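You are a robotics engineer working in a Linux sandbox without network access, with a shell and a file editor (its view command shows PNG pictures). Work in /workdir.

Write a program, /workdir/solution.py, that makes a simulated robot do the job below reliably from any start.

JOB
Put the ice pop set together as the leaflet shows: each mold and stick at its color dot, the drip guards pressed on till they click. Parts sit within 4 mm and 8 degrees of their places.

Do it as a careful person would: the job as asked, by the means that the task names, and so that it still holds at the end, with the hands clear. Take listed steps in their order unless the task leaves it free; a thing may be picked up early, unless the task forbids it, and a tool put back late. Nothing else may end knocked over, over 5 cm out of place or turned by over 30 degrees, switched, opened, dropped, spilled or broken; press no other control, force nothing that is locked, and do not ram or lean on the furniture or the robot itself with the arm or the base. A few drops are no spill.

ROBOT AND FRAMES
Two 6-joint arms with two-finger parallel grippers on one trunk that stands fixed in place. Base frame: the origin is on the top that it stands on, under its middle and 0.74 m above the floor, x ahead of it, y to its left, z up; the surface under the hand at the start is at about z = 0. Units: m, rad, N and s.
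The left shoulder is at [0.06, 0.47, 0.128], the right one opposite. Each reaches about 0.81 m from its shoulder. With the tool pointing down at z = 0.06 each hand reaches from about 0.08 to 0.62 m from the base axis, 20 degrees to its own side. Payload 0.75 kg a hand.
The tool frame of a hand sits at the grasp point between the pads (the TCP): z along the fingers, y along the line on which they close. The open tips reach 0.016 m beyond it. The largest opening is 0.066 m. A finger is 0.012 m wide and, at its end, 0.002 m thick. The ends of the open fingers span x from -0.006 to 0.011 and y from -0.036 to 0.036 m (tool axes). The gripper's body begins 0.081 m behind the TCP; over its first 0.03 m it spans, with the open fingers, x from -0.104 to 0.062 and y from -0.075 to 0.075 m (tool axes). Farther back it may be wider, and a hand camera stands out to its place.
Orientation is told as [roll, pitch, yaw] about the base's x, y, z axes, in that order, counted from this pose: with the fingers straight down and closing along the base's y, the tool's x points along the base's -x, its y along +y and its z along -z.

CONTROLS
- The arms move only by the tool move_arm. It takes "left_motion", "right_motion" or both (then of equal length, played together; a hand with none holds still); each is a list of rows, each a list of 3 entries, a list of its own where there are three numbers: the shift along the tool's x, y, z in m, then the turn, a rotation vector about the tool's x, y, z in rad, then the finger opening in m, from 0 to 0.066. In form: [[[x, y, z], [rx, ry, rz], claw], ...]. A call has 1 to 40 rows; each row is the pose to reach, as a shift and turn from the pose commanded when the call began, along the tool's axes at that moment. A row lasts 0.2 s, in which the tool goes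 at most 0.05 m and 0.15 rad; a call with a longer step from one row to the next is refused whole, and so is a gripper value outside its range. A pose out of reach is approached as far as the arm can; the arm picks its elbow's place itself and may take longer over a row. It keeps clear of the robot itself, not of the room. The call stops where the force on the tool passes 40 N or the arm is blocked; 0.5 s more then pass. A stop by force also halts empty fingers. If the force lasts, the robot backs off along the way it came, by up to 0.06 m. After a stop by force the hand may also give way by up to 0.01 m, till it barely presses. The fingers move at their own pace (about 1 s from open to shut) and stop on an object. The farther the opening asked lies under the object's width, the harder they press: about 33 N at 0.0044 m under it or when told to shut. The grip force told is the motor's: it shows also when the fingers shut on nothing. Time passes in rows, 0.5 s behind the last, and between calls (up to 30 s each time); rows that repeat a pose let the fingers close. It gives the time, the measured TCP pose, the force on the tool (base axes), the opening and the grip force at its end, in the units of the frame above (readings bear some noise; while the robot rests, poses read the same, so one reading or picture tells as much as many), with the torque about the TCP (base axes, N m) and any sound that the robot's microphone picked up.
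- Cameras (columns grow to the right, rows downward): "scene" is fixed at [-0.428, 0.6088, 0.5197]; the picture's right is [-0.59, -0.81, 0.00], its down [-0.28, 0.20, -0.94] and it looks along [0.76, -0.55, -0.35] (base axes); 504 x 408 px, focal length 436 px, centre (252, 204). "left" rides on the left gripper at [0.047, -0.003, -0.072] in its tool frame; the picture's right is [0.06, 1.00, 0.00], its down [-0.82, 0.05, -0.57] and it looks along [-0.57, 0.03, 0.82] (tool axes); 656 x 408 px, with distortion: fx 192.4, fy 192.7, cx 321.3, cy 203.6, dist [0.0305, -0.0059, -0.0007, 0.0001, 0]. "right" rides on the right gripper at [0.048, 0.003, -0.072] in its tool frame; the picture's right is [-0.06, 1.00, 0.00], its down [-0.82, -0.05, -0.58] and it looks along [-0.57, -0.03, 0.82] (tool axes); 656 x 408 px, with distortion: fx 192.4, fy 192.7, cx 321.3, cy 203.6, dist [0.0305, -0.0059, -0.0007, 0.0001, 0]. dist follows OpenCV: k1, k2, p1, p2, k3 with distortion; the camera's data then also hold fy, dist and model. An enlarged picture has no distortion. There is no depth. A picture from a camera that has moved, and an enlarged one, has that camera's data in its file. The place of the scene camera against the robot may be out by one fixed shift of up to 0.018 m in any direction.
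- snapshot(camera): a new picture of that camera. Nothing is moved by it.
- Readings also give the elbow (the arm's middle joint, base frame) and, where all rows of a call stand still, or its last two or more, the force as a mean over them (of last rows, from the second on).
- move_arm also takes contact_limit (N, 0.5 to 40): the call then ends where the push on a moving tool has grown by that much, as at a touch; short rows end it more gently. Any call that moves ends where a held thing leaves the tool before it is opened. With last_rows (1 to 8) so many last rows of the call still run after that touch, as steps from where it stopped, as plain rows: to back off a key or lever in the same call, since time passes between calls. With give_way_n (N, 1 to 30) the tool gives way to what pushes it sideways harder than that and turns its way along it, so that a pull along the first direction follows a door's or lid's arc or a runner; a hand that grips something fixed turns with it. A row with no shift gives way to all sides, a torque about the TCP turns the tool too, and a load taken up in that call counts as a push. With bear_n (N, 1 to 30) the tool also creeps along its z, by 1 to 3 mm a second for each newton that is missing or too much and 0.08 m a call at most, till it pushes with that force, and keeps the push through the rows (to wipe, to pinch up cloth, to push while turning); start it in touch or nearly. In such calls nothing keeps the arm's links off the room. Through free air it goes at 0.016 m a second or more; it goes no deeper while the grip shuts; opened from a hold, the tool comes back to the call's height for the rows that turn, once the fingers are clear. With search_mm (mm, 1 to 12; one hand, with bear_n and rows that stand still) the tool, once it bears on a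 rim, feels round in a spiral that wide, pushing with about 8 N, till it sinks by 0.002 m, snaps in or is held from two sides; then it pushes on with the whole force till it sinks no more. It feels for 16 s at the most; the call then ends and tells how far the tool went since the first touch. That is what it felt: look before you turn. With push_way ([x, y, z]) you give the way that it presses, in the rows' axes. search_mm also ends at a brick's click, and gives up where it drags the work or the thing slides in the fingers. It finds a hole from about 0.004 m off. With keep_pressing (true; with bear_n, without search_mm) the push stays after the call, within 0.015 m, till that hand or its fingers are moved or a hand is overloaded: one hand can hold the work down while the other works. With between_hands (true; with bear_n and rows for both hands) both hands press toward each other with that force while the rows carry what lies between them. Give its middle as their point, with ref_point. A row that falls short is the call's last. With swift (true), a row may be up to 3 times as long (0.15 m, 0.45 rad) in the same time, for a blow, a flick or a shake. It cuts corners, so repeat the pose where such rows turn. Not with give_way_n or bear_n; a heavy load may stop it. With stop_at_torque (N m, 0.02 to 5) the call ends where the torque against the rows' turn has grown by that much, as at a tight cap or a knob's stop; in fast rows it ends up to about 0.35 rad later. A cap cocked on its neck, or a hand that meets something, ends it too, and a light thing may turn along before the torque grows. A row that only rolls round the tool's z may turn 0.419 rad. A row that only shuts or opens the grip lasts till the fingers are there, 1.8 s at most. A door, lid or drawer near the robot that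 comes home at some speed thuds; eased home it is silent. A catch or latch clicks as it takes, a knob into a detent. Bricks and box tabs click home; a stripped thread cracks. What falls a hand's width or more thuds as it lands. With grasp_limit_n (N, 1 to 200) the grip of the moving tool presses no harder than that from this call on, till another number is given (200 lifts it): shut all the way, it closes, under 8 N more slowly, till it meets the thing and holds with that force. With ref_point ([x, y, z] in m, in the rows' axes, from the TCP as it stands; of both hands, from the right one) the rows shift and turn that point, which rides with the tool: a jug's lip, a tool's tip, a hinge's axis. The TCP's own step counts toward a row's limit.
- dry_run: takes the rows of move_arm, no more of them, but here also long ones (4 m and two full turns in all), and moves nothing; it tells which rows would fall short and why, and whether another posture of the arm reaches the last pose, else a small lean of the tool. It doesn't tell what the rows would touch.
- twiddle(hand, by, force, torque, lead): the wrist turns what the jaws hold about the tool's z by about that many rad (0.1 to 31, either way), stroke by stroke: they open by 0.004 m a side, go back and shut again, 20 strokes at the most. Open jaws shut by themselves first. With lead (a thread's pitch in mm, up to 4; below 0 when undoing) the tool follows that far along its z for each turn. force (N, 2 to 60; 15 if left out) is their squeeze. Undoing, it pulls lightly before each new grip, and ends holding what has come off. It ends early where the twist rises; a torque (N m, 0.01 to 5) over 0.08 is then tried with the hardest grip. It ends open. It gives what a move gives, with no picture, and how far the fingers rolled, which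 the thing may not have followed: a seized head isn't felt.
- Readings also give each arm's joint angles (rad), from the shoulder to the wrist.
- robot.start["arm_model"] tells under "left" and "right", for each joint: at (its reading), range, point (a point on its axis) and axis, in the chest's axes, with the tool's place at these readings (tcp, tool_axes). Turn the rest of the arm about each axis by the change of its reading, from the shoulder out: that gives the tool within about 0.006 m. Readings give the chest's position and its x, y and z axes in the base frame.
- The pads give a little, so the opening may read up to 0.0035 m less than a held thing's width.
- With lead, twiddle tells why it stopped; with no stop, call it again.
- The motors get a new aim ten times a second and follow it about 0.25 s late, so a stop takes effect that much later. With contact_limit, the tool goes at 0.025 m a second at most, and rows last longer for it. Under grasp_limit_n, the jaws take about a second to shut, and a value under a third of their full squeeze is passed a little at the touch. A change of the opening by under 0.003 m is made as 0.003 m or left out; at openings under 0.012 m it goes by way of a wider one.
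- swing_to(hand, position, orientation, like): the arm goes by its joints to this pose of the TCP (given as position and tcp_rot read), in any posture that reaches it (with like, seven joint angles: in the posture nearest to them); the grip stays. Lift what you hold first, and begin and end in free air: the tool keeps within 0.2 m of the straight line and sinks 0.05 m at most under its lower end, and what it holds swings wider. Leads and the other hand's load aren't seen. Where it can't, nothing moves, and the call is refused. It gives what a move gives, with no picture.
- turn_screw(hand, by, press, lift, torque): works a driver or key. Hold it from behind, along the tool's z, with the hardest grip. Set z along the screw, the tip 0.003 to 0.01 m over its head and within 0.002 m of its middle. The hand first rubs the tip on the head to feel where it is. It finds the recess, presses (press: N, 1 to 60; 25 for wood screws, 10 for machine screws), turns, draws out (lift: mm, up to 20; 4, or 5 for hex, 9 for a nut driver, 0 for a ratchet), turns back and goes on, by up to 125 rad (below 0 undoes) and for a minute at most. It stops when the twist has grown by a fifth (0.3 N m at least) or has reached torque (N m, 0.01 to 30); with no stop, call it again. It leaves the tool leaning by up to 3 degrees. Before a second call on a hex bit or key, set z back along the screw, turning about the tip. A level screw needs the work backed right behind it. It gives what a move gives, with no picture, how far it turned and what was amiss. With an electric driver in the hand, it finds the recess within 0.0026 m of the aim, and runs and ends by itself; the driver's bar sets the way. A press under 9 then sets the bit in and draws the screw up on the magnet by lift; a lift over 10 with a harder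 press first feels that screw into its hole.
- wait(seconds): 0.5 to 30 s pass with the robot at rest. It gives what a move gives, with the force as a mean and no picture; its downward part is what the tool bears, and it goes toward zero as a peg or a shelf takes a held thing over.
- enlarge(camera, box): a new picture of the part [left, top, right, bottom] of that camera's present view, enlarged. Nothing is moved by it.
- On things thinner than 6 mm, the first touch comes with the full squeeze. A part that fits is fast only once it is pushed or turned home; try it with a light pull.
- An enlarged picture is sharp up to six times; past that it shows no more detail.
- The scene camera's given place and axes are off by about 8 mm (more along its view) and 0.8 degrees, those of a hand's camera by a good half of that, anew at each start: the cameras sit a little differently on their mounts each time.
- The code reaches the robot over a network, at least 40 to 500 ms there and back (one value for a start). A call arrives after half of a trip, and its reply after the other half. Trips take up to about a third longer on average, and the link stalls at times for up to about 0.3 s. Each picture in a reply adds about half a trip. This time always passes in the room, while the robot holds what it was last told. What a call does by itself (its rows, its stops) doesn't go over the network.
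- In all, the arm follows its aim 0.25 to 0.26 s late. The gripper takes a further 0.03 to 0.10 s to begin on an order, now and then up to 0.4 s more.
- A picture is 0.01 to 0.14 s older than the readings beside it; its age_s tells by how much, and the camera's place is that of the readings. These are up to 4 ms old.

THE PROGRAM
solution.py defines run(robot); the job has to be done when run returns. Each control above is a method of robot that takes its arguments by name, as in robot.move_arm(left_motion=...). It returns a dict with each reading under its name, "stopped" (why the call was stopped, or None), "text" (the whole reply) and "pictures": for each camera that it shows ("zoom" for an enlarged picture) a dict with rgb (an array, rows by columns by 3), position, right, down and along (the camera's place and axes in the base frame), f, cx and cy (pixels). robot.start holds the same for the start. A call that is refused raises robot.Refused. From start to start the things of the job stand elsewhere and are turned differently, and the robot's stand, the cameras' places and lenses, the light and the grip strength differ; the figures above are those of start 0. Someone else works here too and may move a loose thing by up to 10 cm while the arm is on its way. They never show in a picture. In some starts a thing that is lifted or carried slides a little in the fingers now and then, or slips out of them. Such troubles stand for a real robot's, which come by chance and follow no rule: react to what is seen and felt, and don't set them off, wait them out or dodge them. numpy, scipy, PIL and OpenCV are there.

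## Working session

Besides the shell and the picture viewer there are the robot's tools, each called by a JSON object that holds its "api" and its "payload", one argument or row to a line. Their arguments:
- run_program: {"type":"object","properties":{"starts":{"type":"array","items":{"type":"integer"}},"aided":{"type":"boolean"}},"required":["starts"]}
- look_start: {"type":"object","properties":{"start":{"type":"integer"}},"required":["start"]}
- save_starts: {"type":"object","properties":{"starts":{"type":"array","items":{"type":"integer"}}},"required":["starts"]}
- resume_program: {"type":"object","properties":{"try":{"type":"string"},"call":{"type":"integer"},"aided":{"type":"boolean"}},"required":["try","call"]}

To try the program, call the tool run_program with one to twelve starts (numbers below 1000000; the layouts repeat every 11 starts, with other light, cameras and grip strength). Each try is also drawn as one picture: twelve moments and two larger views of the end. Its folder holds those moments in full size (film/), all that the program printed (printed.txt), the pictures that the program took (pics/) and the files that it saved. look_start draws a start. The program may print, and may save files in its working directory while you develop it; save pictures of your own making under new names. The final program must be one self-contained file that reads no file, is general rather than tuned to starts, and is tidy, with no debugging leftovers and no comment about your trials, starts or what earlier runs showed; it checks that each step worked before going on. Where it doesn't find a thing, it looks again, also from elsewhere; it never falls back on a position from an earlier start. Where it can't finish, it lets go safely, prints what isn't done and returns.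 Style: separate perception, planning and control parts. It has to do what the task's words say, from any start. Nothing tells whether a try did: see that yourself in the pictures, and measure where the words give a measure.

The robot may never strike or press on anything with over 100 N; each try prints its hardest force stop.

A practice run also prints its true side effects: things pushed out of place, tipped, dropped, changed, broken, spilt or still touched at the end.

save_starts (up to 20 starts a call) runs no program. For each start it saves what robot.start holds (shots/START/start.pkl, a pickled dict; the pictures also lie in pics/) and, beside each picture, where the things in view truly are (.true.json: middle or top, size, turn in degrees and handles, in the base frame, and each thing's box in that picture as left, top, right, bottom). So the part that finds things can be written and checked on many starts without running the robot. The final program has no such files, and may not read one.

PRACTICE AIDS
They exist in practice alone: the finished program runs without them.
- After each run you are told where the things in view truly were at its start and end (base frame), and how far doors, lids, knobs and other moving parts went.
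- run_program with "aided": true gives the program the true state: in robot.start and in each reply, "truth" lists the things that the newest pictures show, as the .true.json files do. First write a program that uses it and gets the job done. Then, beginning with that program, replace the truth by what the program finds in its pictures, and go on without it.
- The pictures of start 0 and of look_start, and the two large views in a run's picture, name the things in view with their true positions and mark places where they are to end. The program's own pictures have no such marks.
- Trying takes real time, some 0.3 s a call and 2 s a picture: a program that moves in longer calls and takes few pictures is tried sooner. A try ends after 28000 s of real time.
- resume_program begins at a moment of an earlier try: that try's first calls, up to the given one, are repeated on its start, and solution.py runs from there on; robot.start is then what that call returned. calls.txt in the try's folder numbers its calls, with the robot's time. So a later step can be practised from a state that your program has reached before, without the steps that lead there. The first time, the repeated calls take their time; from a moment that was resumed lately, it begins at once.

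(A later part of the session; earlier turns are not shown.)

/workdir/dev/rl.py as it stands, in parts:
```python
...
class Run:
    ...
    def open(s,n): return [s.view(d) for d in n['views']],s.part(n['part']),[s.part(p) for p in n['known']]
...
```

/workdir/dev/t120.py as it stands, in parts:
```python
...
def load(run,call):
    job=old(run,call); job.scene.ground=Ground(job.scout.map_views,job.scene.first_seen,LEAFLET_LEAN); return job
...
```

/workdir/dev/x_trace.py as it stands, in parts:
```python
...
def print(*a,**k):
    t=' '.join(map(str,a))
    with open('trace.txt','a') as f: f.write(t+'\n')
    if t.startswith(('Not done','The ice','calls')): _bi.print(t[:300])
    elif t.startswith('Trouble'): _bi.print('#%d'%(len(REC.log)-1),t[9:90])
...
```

View /workdir/pics/a.png

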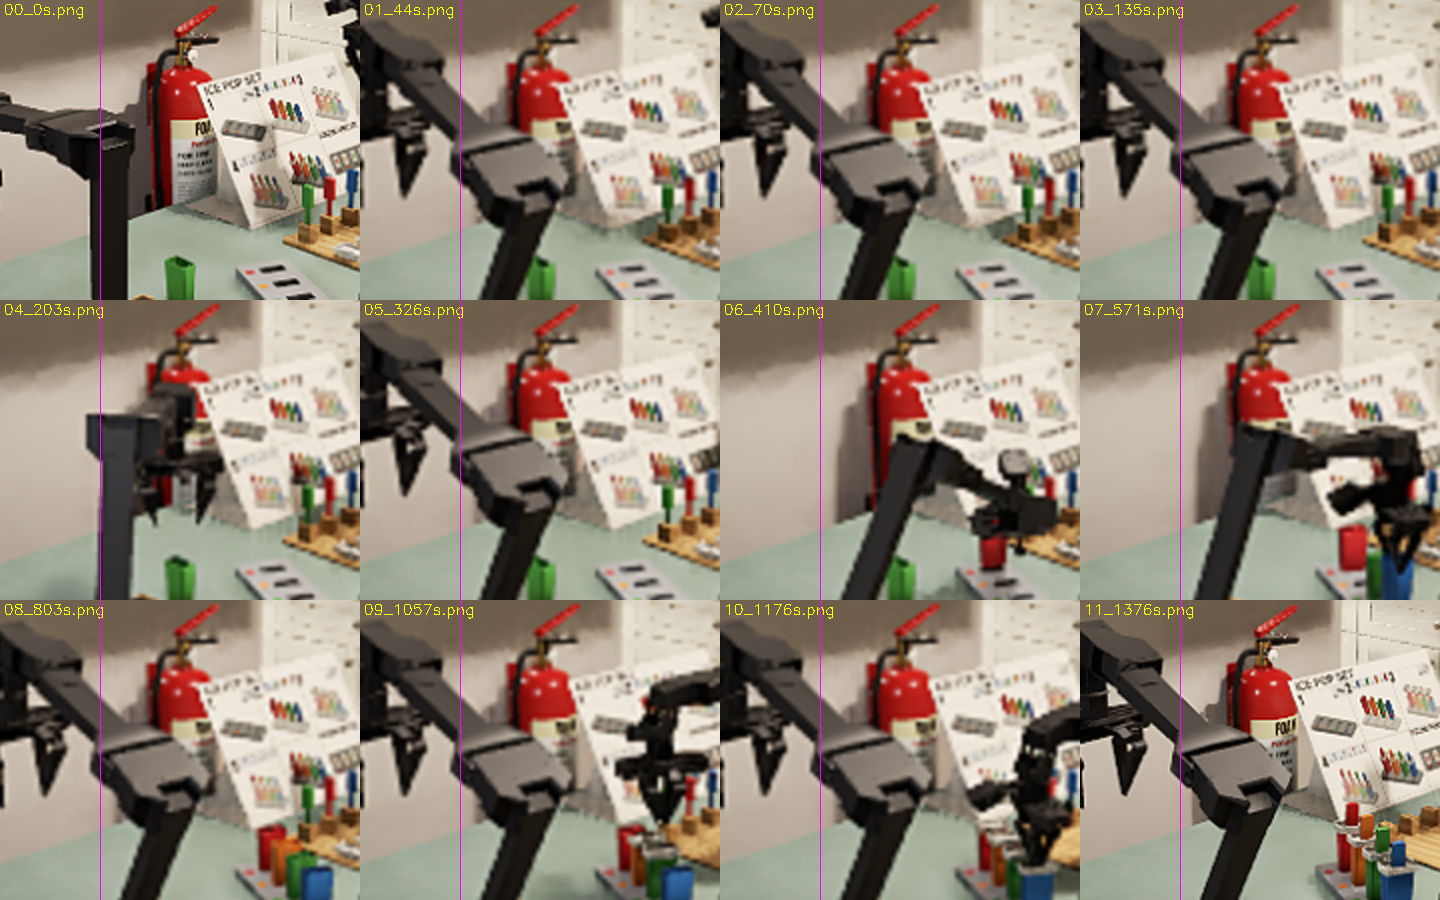

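```bash
cd /workdir/runs/035_start67 && awk '$2>1040 && $2<1185' calls.txt | tr '\n' ';' | cut -c1-2500; echo; ls pics | grep png | tail -70 | tr '\n' ' '; echo; f=$(ls pics/*.json | tail -1); cat $f | cut -c1-800
```

```text
397 1041.2 s move_arm;398 1042.8 s move_arm;399 1044.4 s move_arm;400 1044.5 s enlarge;401 1046.5 s move_arm;402 1048.2 s move_arm;403 1048.3 s enlarge;404 1049.9 s move_arm;405 1052.8 s move_arm;406 1052.9 s enlarge;407 1057.3 s move_arm;408 1057.5 s enlarge;409 1060.0 s move_arm;410 1061.8 s move_arm;411 1063.5 s move_arm;412 1064.5 s move_arm;413 1065.5 s move_arm;414 1068.4 s move_arm;415 1077.8 s move_arm;416 1077.9 s enlarge;417 1080.1 s move_arm;418 1082.1 s move_arm;419 1083.8 s move_arm;420 1084.8 s move_arm;421 1087.5 s move_arm;422 1088.3 s move_arm;423 1093.3 s move_arm;424 1093.5 s enlarge;425 1096.1 s move_arm;426 1097.7 s move_arm;427 1099.3 s move_arm;428 1101.0 s move_arm;429 1102.6 s move_arm;430 1104.2 s move_arm;431 1104.4 s enlarge;432 1106.4 s move_arm;433 1108.0 s move_arm;434 1108.1 s enlarge;435 1109.7 s move_arm;436 1112.5 s move_arm;437 1112.6 s enlarge;438 1117.0 s move_arm;439 1117.2 s enlarge;440 1119.5 s move_arm;441 1121.4 s move_arm;442 1123.0 s move_arm;443 1124.0 s move_arm;444 1125.1 s move_arm;445 1126.1 s move_arm;446 1128.9 s move_arm;447 1133.8 s move_arm;448 1134.0 s enlarge;449 1135.9 s move_arm;450 1138.0 s move_arm;451 1140.0 s move_arm;452 1141.2 s move_arm;453 1143.9 s move_arm;454 1144.7 s move_arm;455 1150.0 s move_arm;456 1150.1 s enlarge;457 1152.7 s move_arm;458 1154.3 s move_arm;459 1156.0 s move_arm;460 1157.6 s move_arm;461 1157.7 s enlarge;462 1160.0 s move_arm;463 1161.6 s move_arm;464 1161.7 s enlarge;465 1163.3 s move_arm;466 1166.2 s move_arm;467 1166.3 s enlarge;468 1168.3 s move_arm;469 1168.4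 s enlarge;470 1170.8 s move_arm;471 1172.7 s move_arm;472 1174.3 s move_arm;473 1175.3 s move_arm;474 1176.4 s move_arm;475 1179.2 s move_arm;

339_zoom.png 341_zoom.png 343_zoom.png 345_zoom.png 348_zoom.png 350_zoom.png 352_zoom.png 356_zoom.png 358_zoom.png 360_zoom.png 362_zoom.png 364_zoom.png 367_zoom.png 370_zoom.png 372_zoom.png 375_zoom.png 378_zoom.png 380_zoom.png 383_zoom.png 387_zoom.png 389_zoom.png 392_zoom.png 395_zoom.png 397_zoom.png 400_zoom.png 408_zoom.png 415_zoom.png 418_zoom.png 421_zoom.png 423_zoom.png 433_zoom.png 441_zoom.png 448_zoom.png 451_zoom.png 454_zoom.png 457_zoom.png 465_zoom.png 473_zoom.png 480_zoom.png 483_zoom.png 486_zoom.png 489_zoom.png 498_zoom.png 506_zoom.png 511_zoom.png 514_zoom.png 517_zoom.png 519_zoom.png 528_zoom.png 536_zoom.png 541_zoom.png 545_zoom.png 548_zoom.png 550_zoom.png 559_zoom.png 566_zoom.png 570_zoom.png 573_zoom.png 575_zoom.png 583_zoom.png 590_zoom.png 595_zoom.png 598_zoom.png 600_zoom.png 608_zoom.png 615_zoom.png 619_zoom.png 622_zoom.png 624_zoom.png 626_zoom.png 
{"position": [0.0515, -0.1046, 0.2343], "right": [-0.8053, 0.5769, -0.1365], "down": [0.0824, 0.337, 0.9379], "along": [0.5871, 0.7441, -0.319], "f": 326.8, "cx": 317.3, "cy": 337.8, "age_s": 0.105}
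```

```bash
cd /workdir/runs/035_start67 && python - <<'EOF'
import glob,json,cv2,numpy as np
calls=[l.split() for l in open('calls.txt')]
en=[(int(c[0]),float(c[1])) for c in calls if c[3] in('enlarge','snapshot')]
fs=sorted(f for f in glob.glob('pics/*.png') if not f.startswith('pics/000'))
print(len(en),len(fs))
T=[]
for (n,t),f in zip(en,fs):
    if 1040<t<1300:
        j=json.load(open(f[:-4]+'.json')); print(n,t,f,j['position'],j['along'])
        if t<1185:
            i=cv2.imread(f); i=cv2.resize(i,(360,270)); cv2.putText(i,'%d %.0fs'%(n,t),(3,14),0,.5,(0,255,255),1); T.append(i)
while len(T)%4: T.append(T[0]*0)
cv2.imwrite('/workdir/pics/a.png',np.vstack([np.hstack(T[i:i+4]) for i in range(0,len(T),4)]))
EOF
cd /workdir; grep -n -i "leaflet" solution.py
```

```text
164 164
400 1044.5 pics/448_zoom.png [0.1716, -0.0842, 0.1848] [0.2674, 0.5097, -0.8177]
403 1048.3 pics/451_zoom.png [0.1716, -0.0841, 0.1765] [0.2629, 0.5088, -0.8198]
406 1052.9 pics/454_zoom.png [0.1714, -0.0849, 0.2208] [0.2578, 0.5093, -0.8211]
408 1057.5 pics/457_zoom.png [0.1544, -0.0231, 0.229] [0.4945, -0.2771, -0.8238]
416 1077.9 pics/465_zoom.png [0.2947, -0.3826, 0.1486] [-0.5809, 0.0701, -0.8109]
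424 1093.5 pics/473_zoom.png [0.2966, -0.108, 0.2226] [0.2638, 0.5051, -0.8218]
431 1104.4 pics/480_zoom.png [0.2837, -0.1362, 0.1904] [0.2681, 0.5099, -0.8175]
434 1108.1 pics/483_zoom.png [0.2835, -0.1366, 0.1826] [0.2699, 0.5103, -0.8166]
437 1112.6 pics/486_zoom.png [0.2824, -0.1371, 0.2276] [0.2708, 0.5087, -0.8173]
439 1117.2 pics/489_zoom.png [0.2668, -0.075, 0.2299] [0.4919, -0.2707, -0.8275]
448 1134.0 pics/498_zoom.png [0.1769, -0.4745, 0.1486] [0.5291, 0.2267, -0.8178]
456 1150.1 pics/506_zoom.png [0.127, -0.0319, 0.2205] [0.257, 0.4934, -0.831]
461 1157.7 pics/511_zoom.png [0.1154, -0.0571, 0.191] [0.2624, 0.5016, -0.8244]
464 1161.7 pics/514_zoom.png [0.1159, -0.0577, 0.1808] [0.254, 0.5041, -0.8254]
467 1166.3 pics/517_zoom.png [0.1155, -0.0592, 0.2253] [0.252, 0.5017, -0.8275]
469 1168.4 pics/519_zoom.png [0.1152, -0.0568, 0.2261] [0.2539, 0.4972, -0.8296]
477 1187.4 pics/528_zoom.png [0.2861, -0.3119, 0.2101] [0.7317, -0.0347, -0.6808]
485 1202.9 pics/536_zoom.png [0.2789, -0.1426, 0.2818] [0.3287, 0.6487, -0.6864]
490 1210.8 pics/541_zoom.png [0.2767, -0.151, 0.2605] [0.3277, 0.6662, -0.67]
494 1219.3 pics/545_zoom.png [0.2774, -0.1526, 0.1899] [0.3301, 0.664, -0.6709]
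497 1224.0 pics/548_zoom.png [0.2741, -0.1623, 0.2321] [0.3274, 0.6639, -0.6725]
499 1231.2 pics/550_zoom.png [0.2838, -0.4376, 0.2137] [0.7352, -0.0517, -0.6759]
507 1247.5 pics/559_zoom.png [0.2222, -0.1169, 0.2826] [0.3295, 0.651, -0.6838]
514 1258.8 pics/566_zoom.png [0.2192, -0.1269, 0.2594] [0.3294, 0.6782, -0.6568]
518 1267.4 pics/570_zoom.png [0.2207, -0.1284, 0.1925] [0.3351, 0.6813, -0.6508]
521 1272.0 pics/573_zoom.png [0.2156, -0.1392, 0.2346] [0.332, 0.6815, -0.6522]
523 1278.3 pics/575_zoom.png [0.2867, -0.379, 0.2136] [0.7279, -0.0273, -0.6851]
531 1294.2 pics/583_zoom.png [0.11, -0.0648, 0.2785] [0.3261, 0.6449, -0.6912]
1031:LEAFLET_LEAN = 0.55  # how far the leaflet falls back for its height, at the least
1077:    The largest of the tall things is the leaflet, which is taken to lean back as far as told.
1095:        leaflet = max(large_patches(tall, 0.0), key=lambda patch: patch[self.inward > 0].sum(), default=tall)
1096:        leaflet = ndimage.binary_fill_holes(leaflet)
1097:        self.tall, self.leaflet = [signed_distance(mask | (self.inward < -0.1)) - 0.01 for mask in (tall & ~leaflet, leaflet)]
1098:        self.lean = lean * front_to_back(leaflet & (self.inward > 0))
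1113:        leaflet = np.maximum(read_map(self.leaflet, points), read_map(self.leaflet, points - points[..., Z:] * self.lean))
1114:        tall = np.maximum(np.minimum(read_map(self.tall, points), leaflet), points[..., Z] - TALLEST)
1962:        self.leaflet_lean = 0.0  # the room over the leaflet's slope is not used unless it is needed
1979:        self.scene.ground = Ground(self.map_views, self.scene.first_seen, self.leaflet_lean)
2124:            self.scene.ground = Ground(self.map_views, self.scene.first_seen, self.leaflet_lean)
2324:    """Goes through the leaflet's steps, always on from what is known to be done."""
2375:            self.dead_ends, self.scout.leaflet_lean = self.dead_ends + 1, LEAFLET_LEAN
```

View /workdir/pics/a.png

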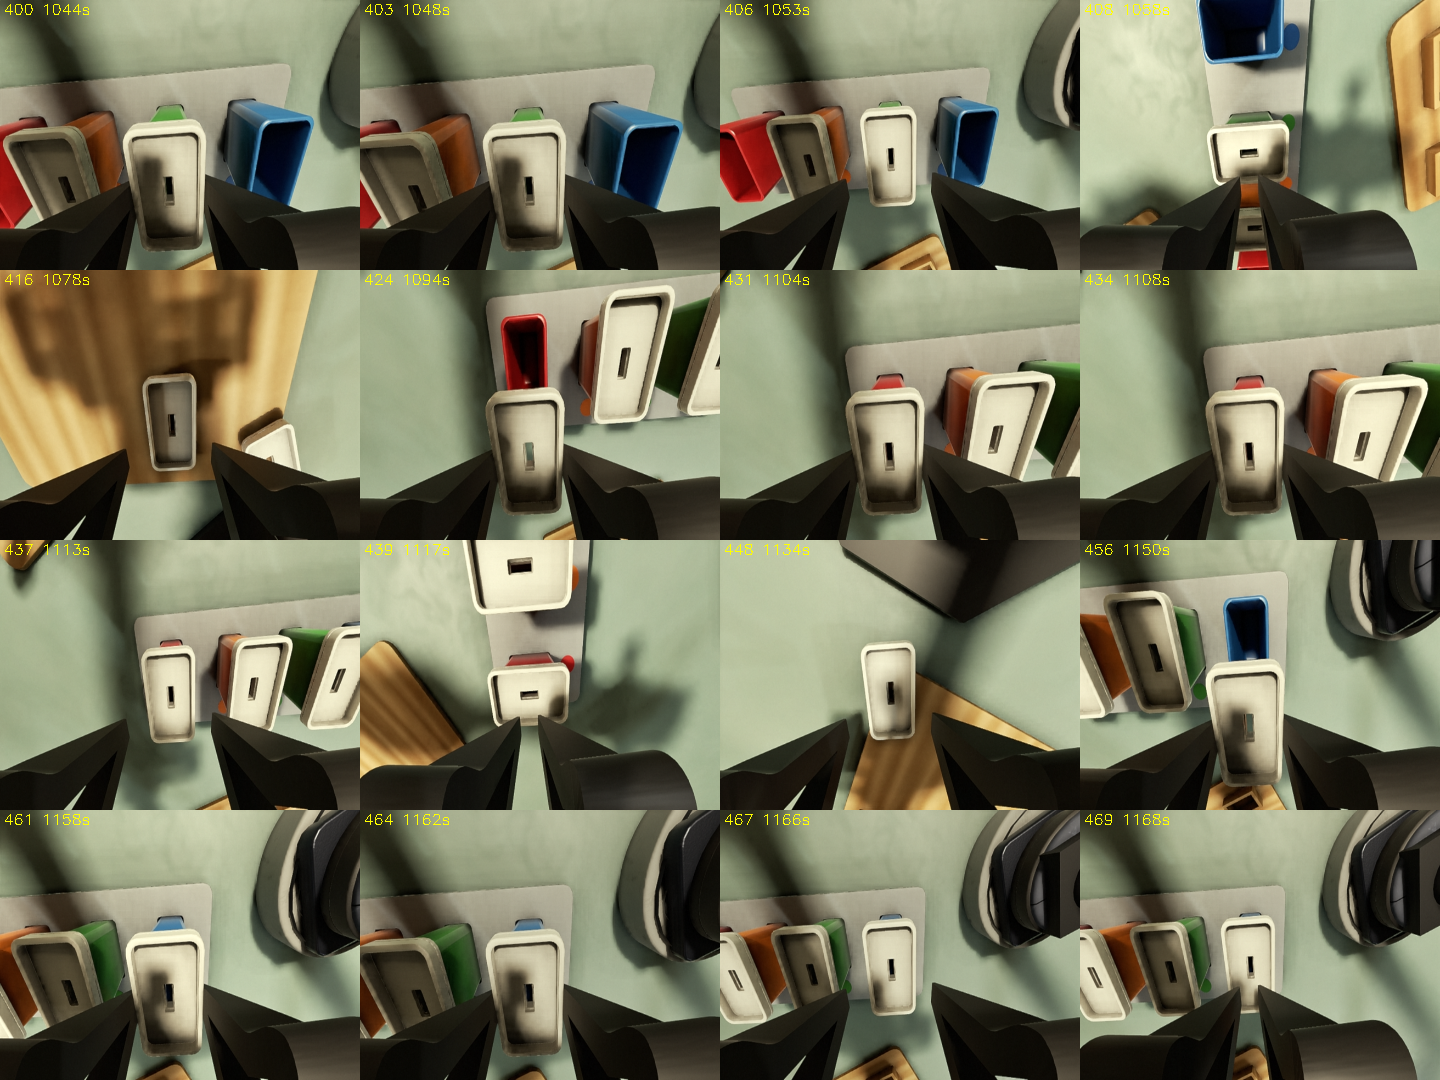

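```bash
cd /workdir && python - <<'EOF'
import glob,cv2,numpy as np
T=[]
for s in range(58,70):
    fs=sorted(glob.glob(f'runs/035_start{s}/pics/*.png'))
    i=cv2.imread(fs[-1]); i=cv2.resize(i,(440,400)); cv2.putText(i,str(s),(5,24),0,.8,(0,255,255),2); T.append(i)
cv2.imwrite('pics/a.png',np.vstack([np.hstack(T[i:i+4]) for i in (0,4,8)]))
EOF
cmp solution.py final_035.py && cmp solution.py runs/035_start58/solution.py && echo "solution.py is the tested file"
```

```text
solution.py is the tested file
```

View /workdir/pics/a.png

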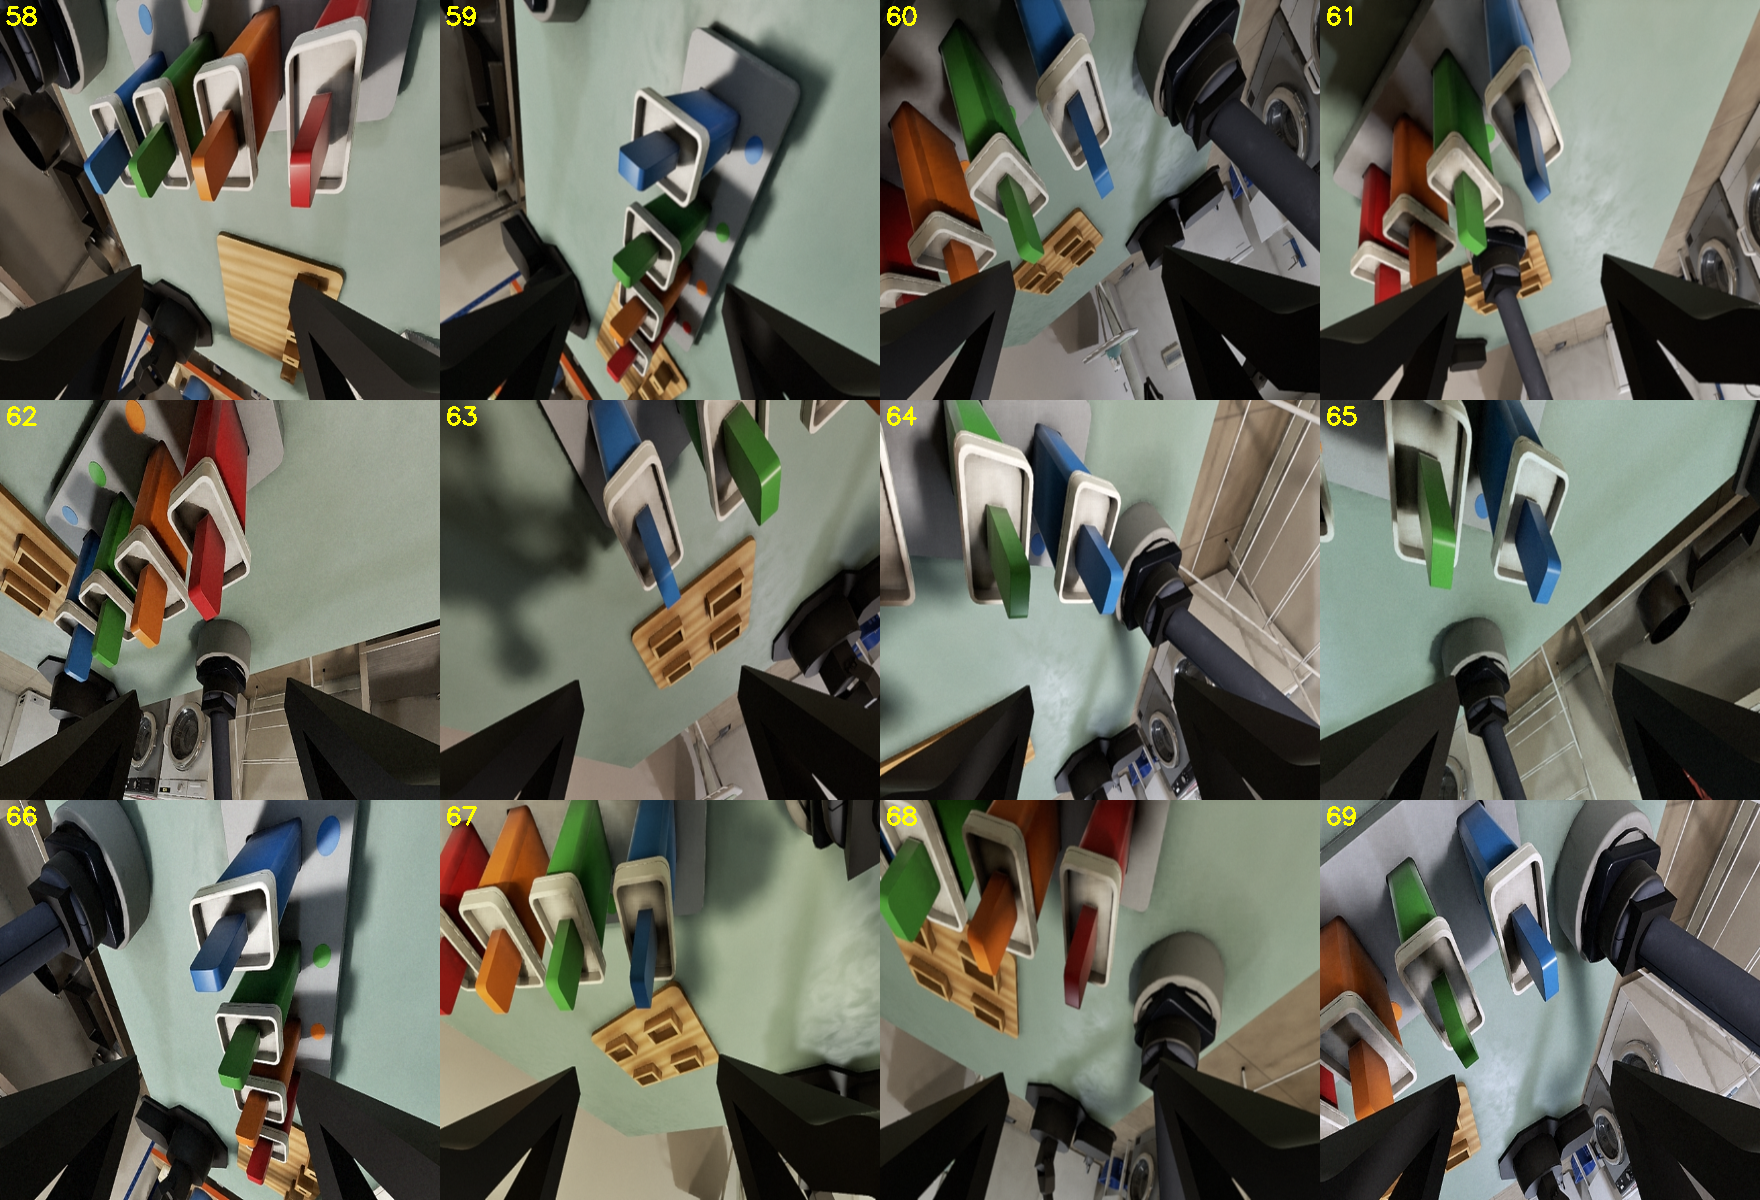

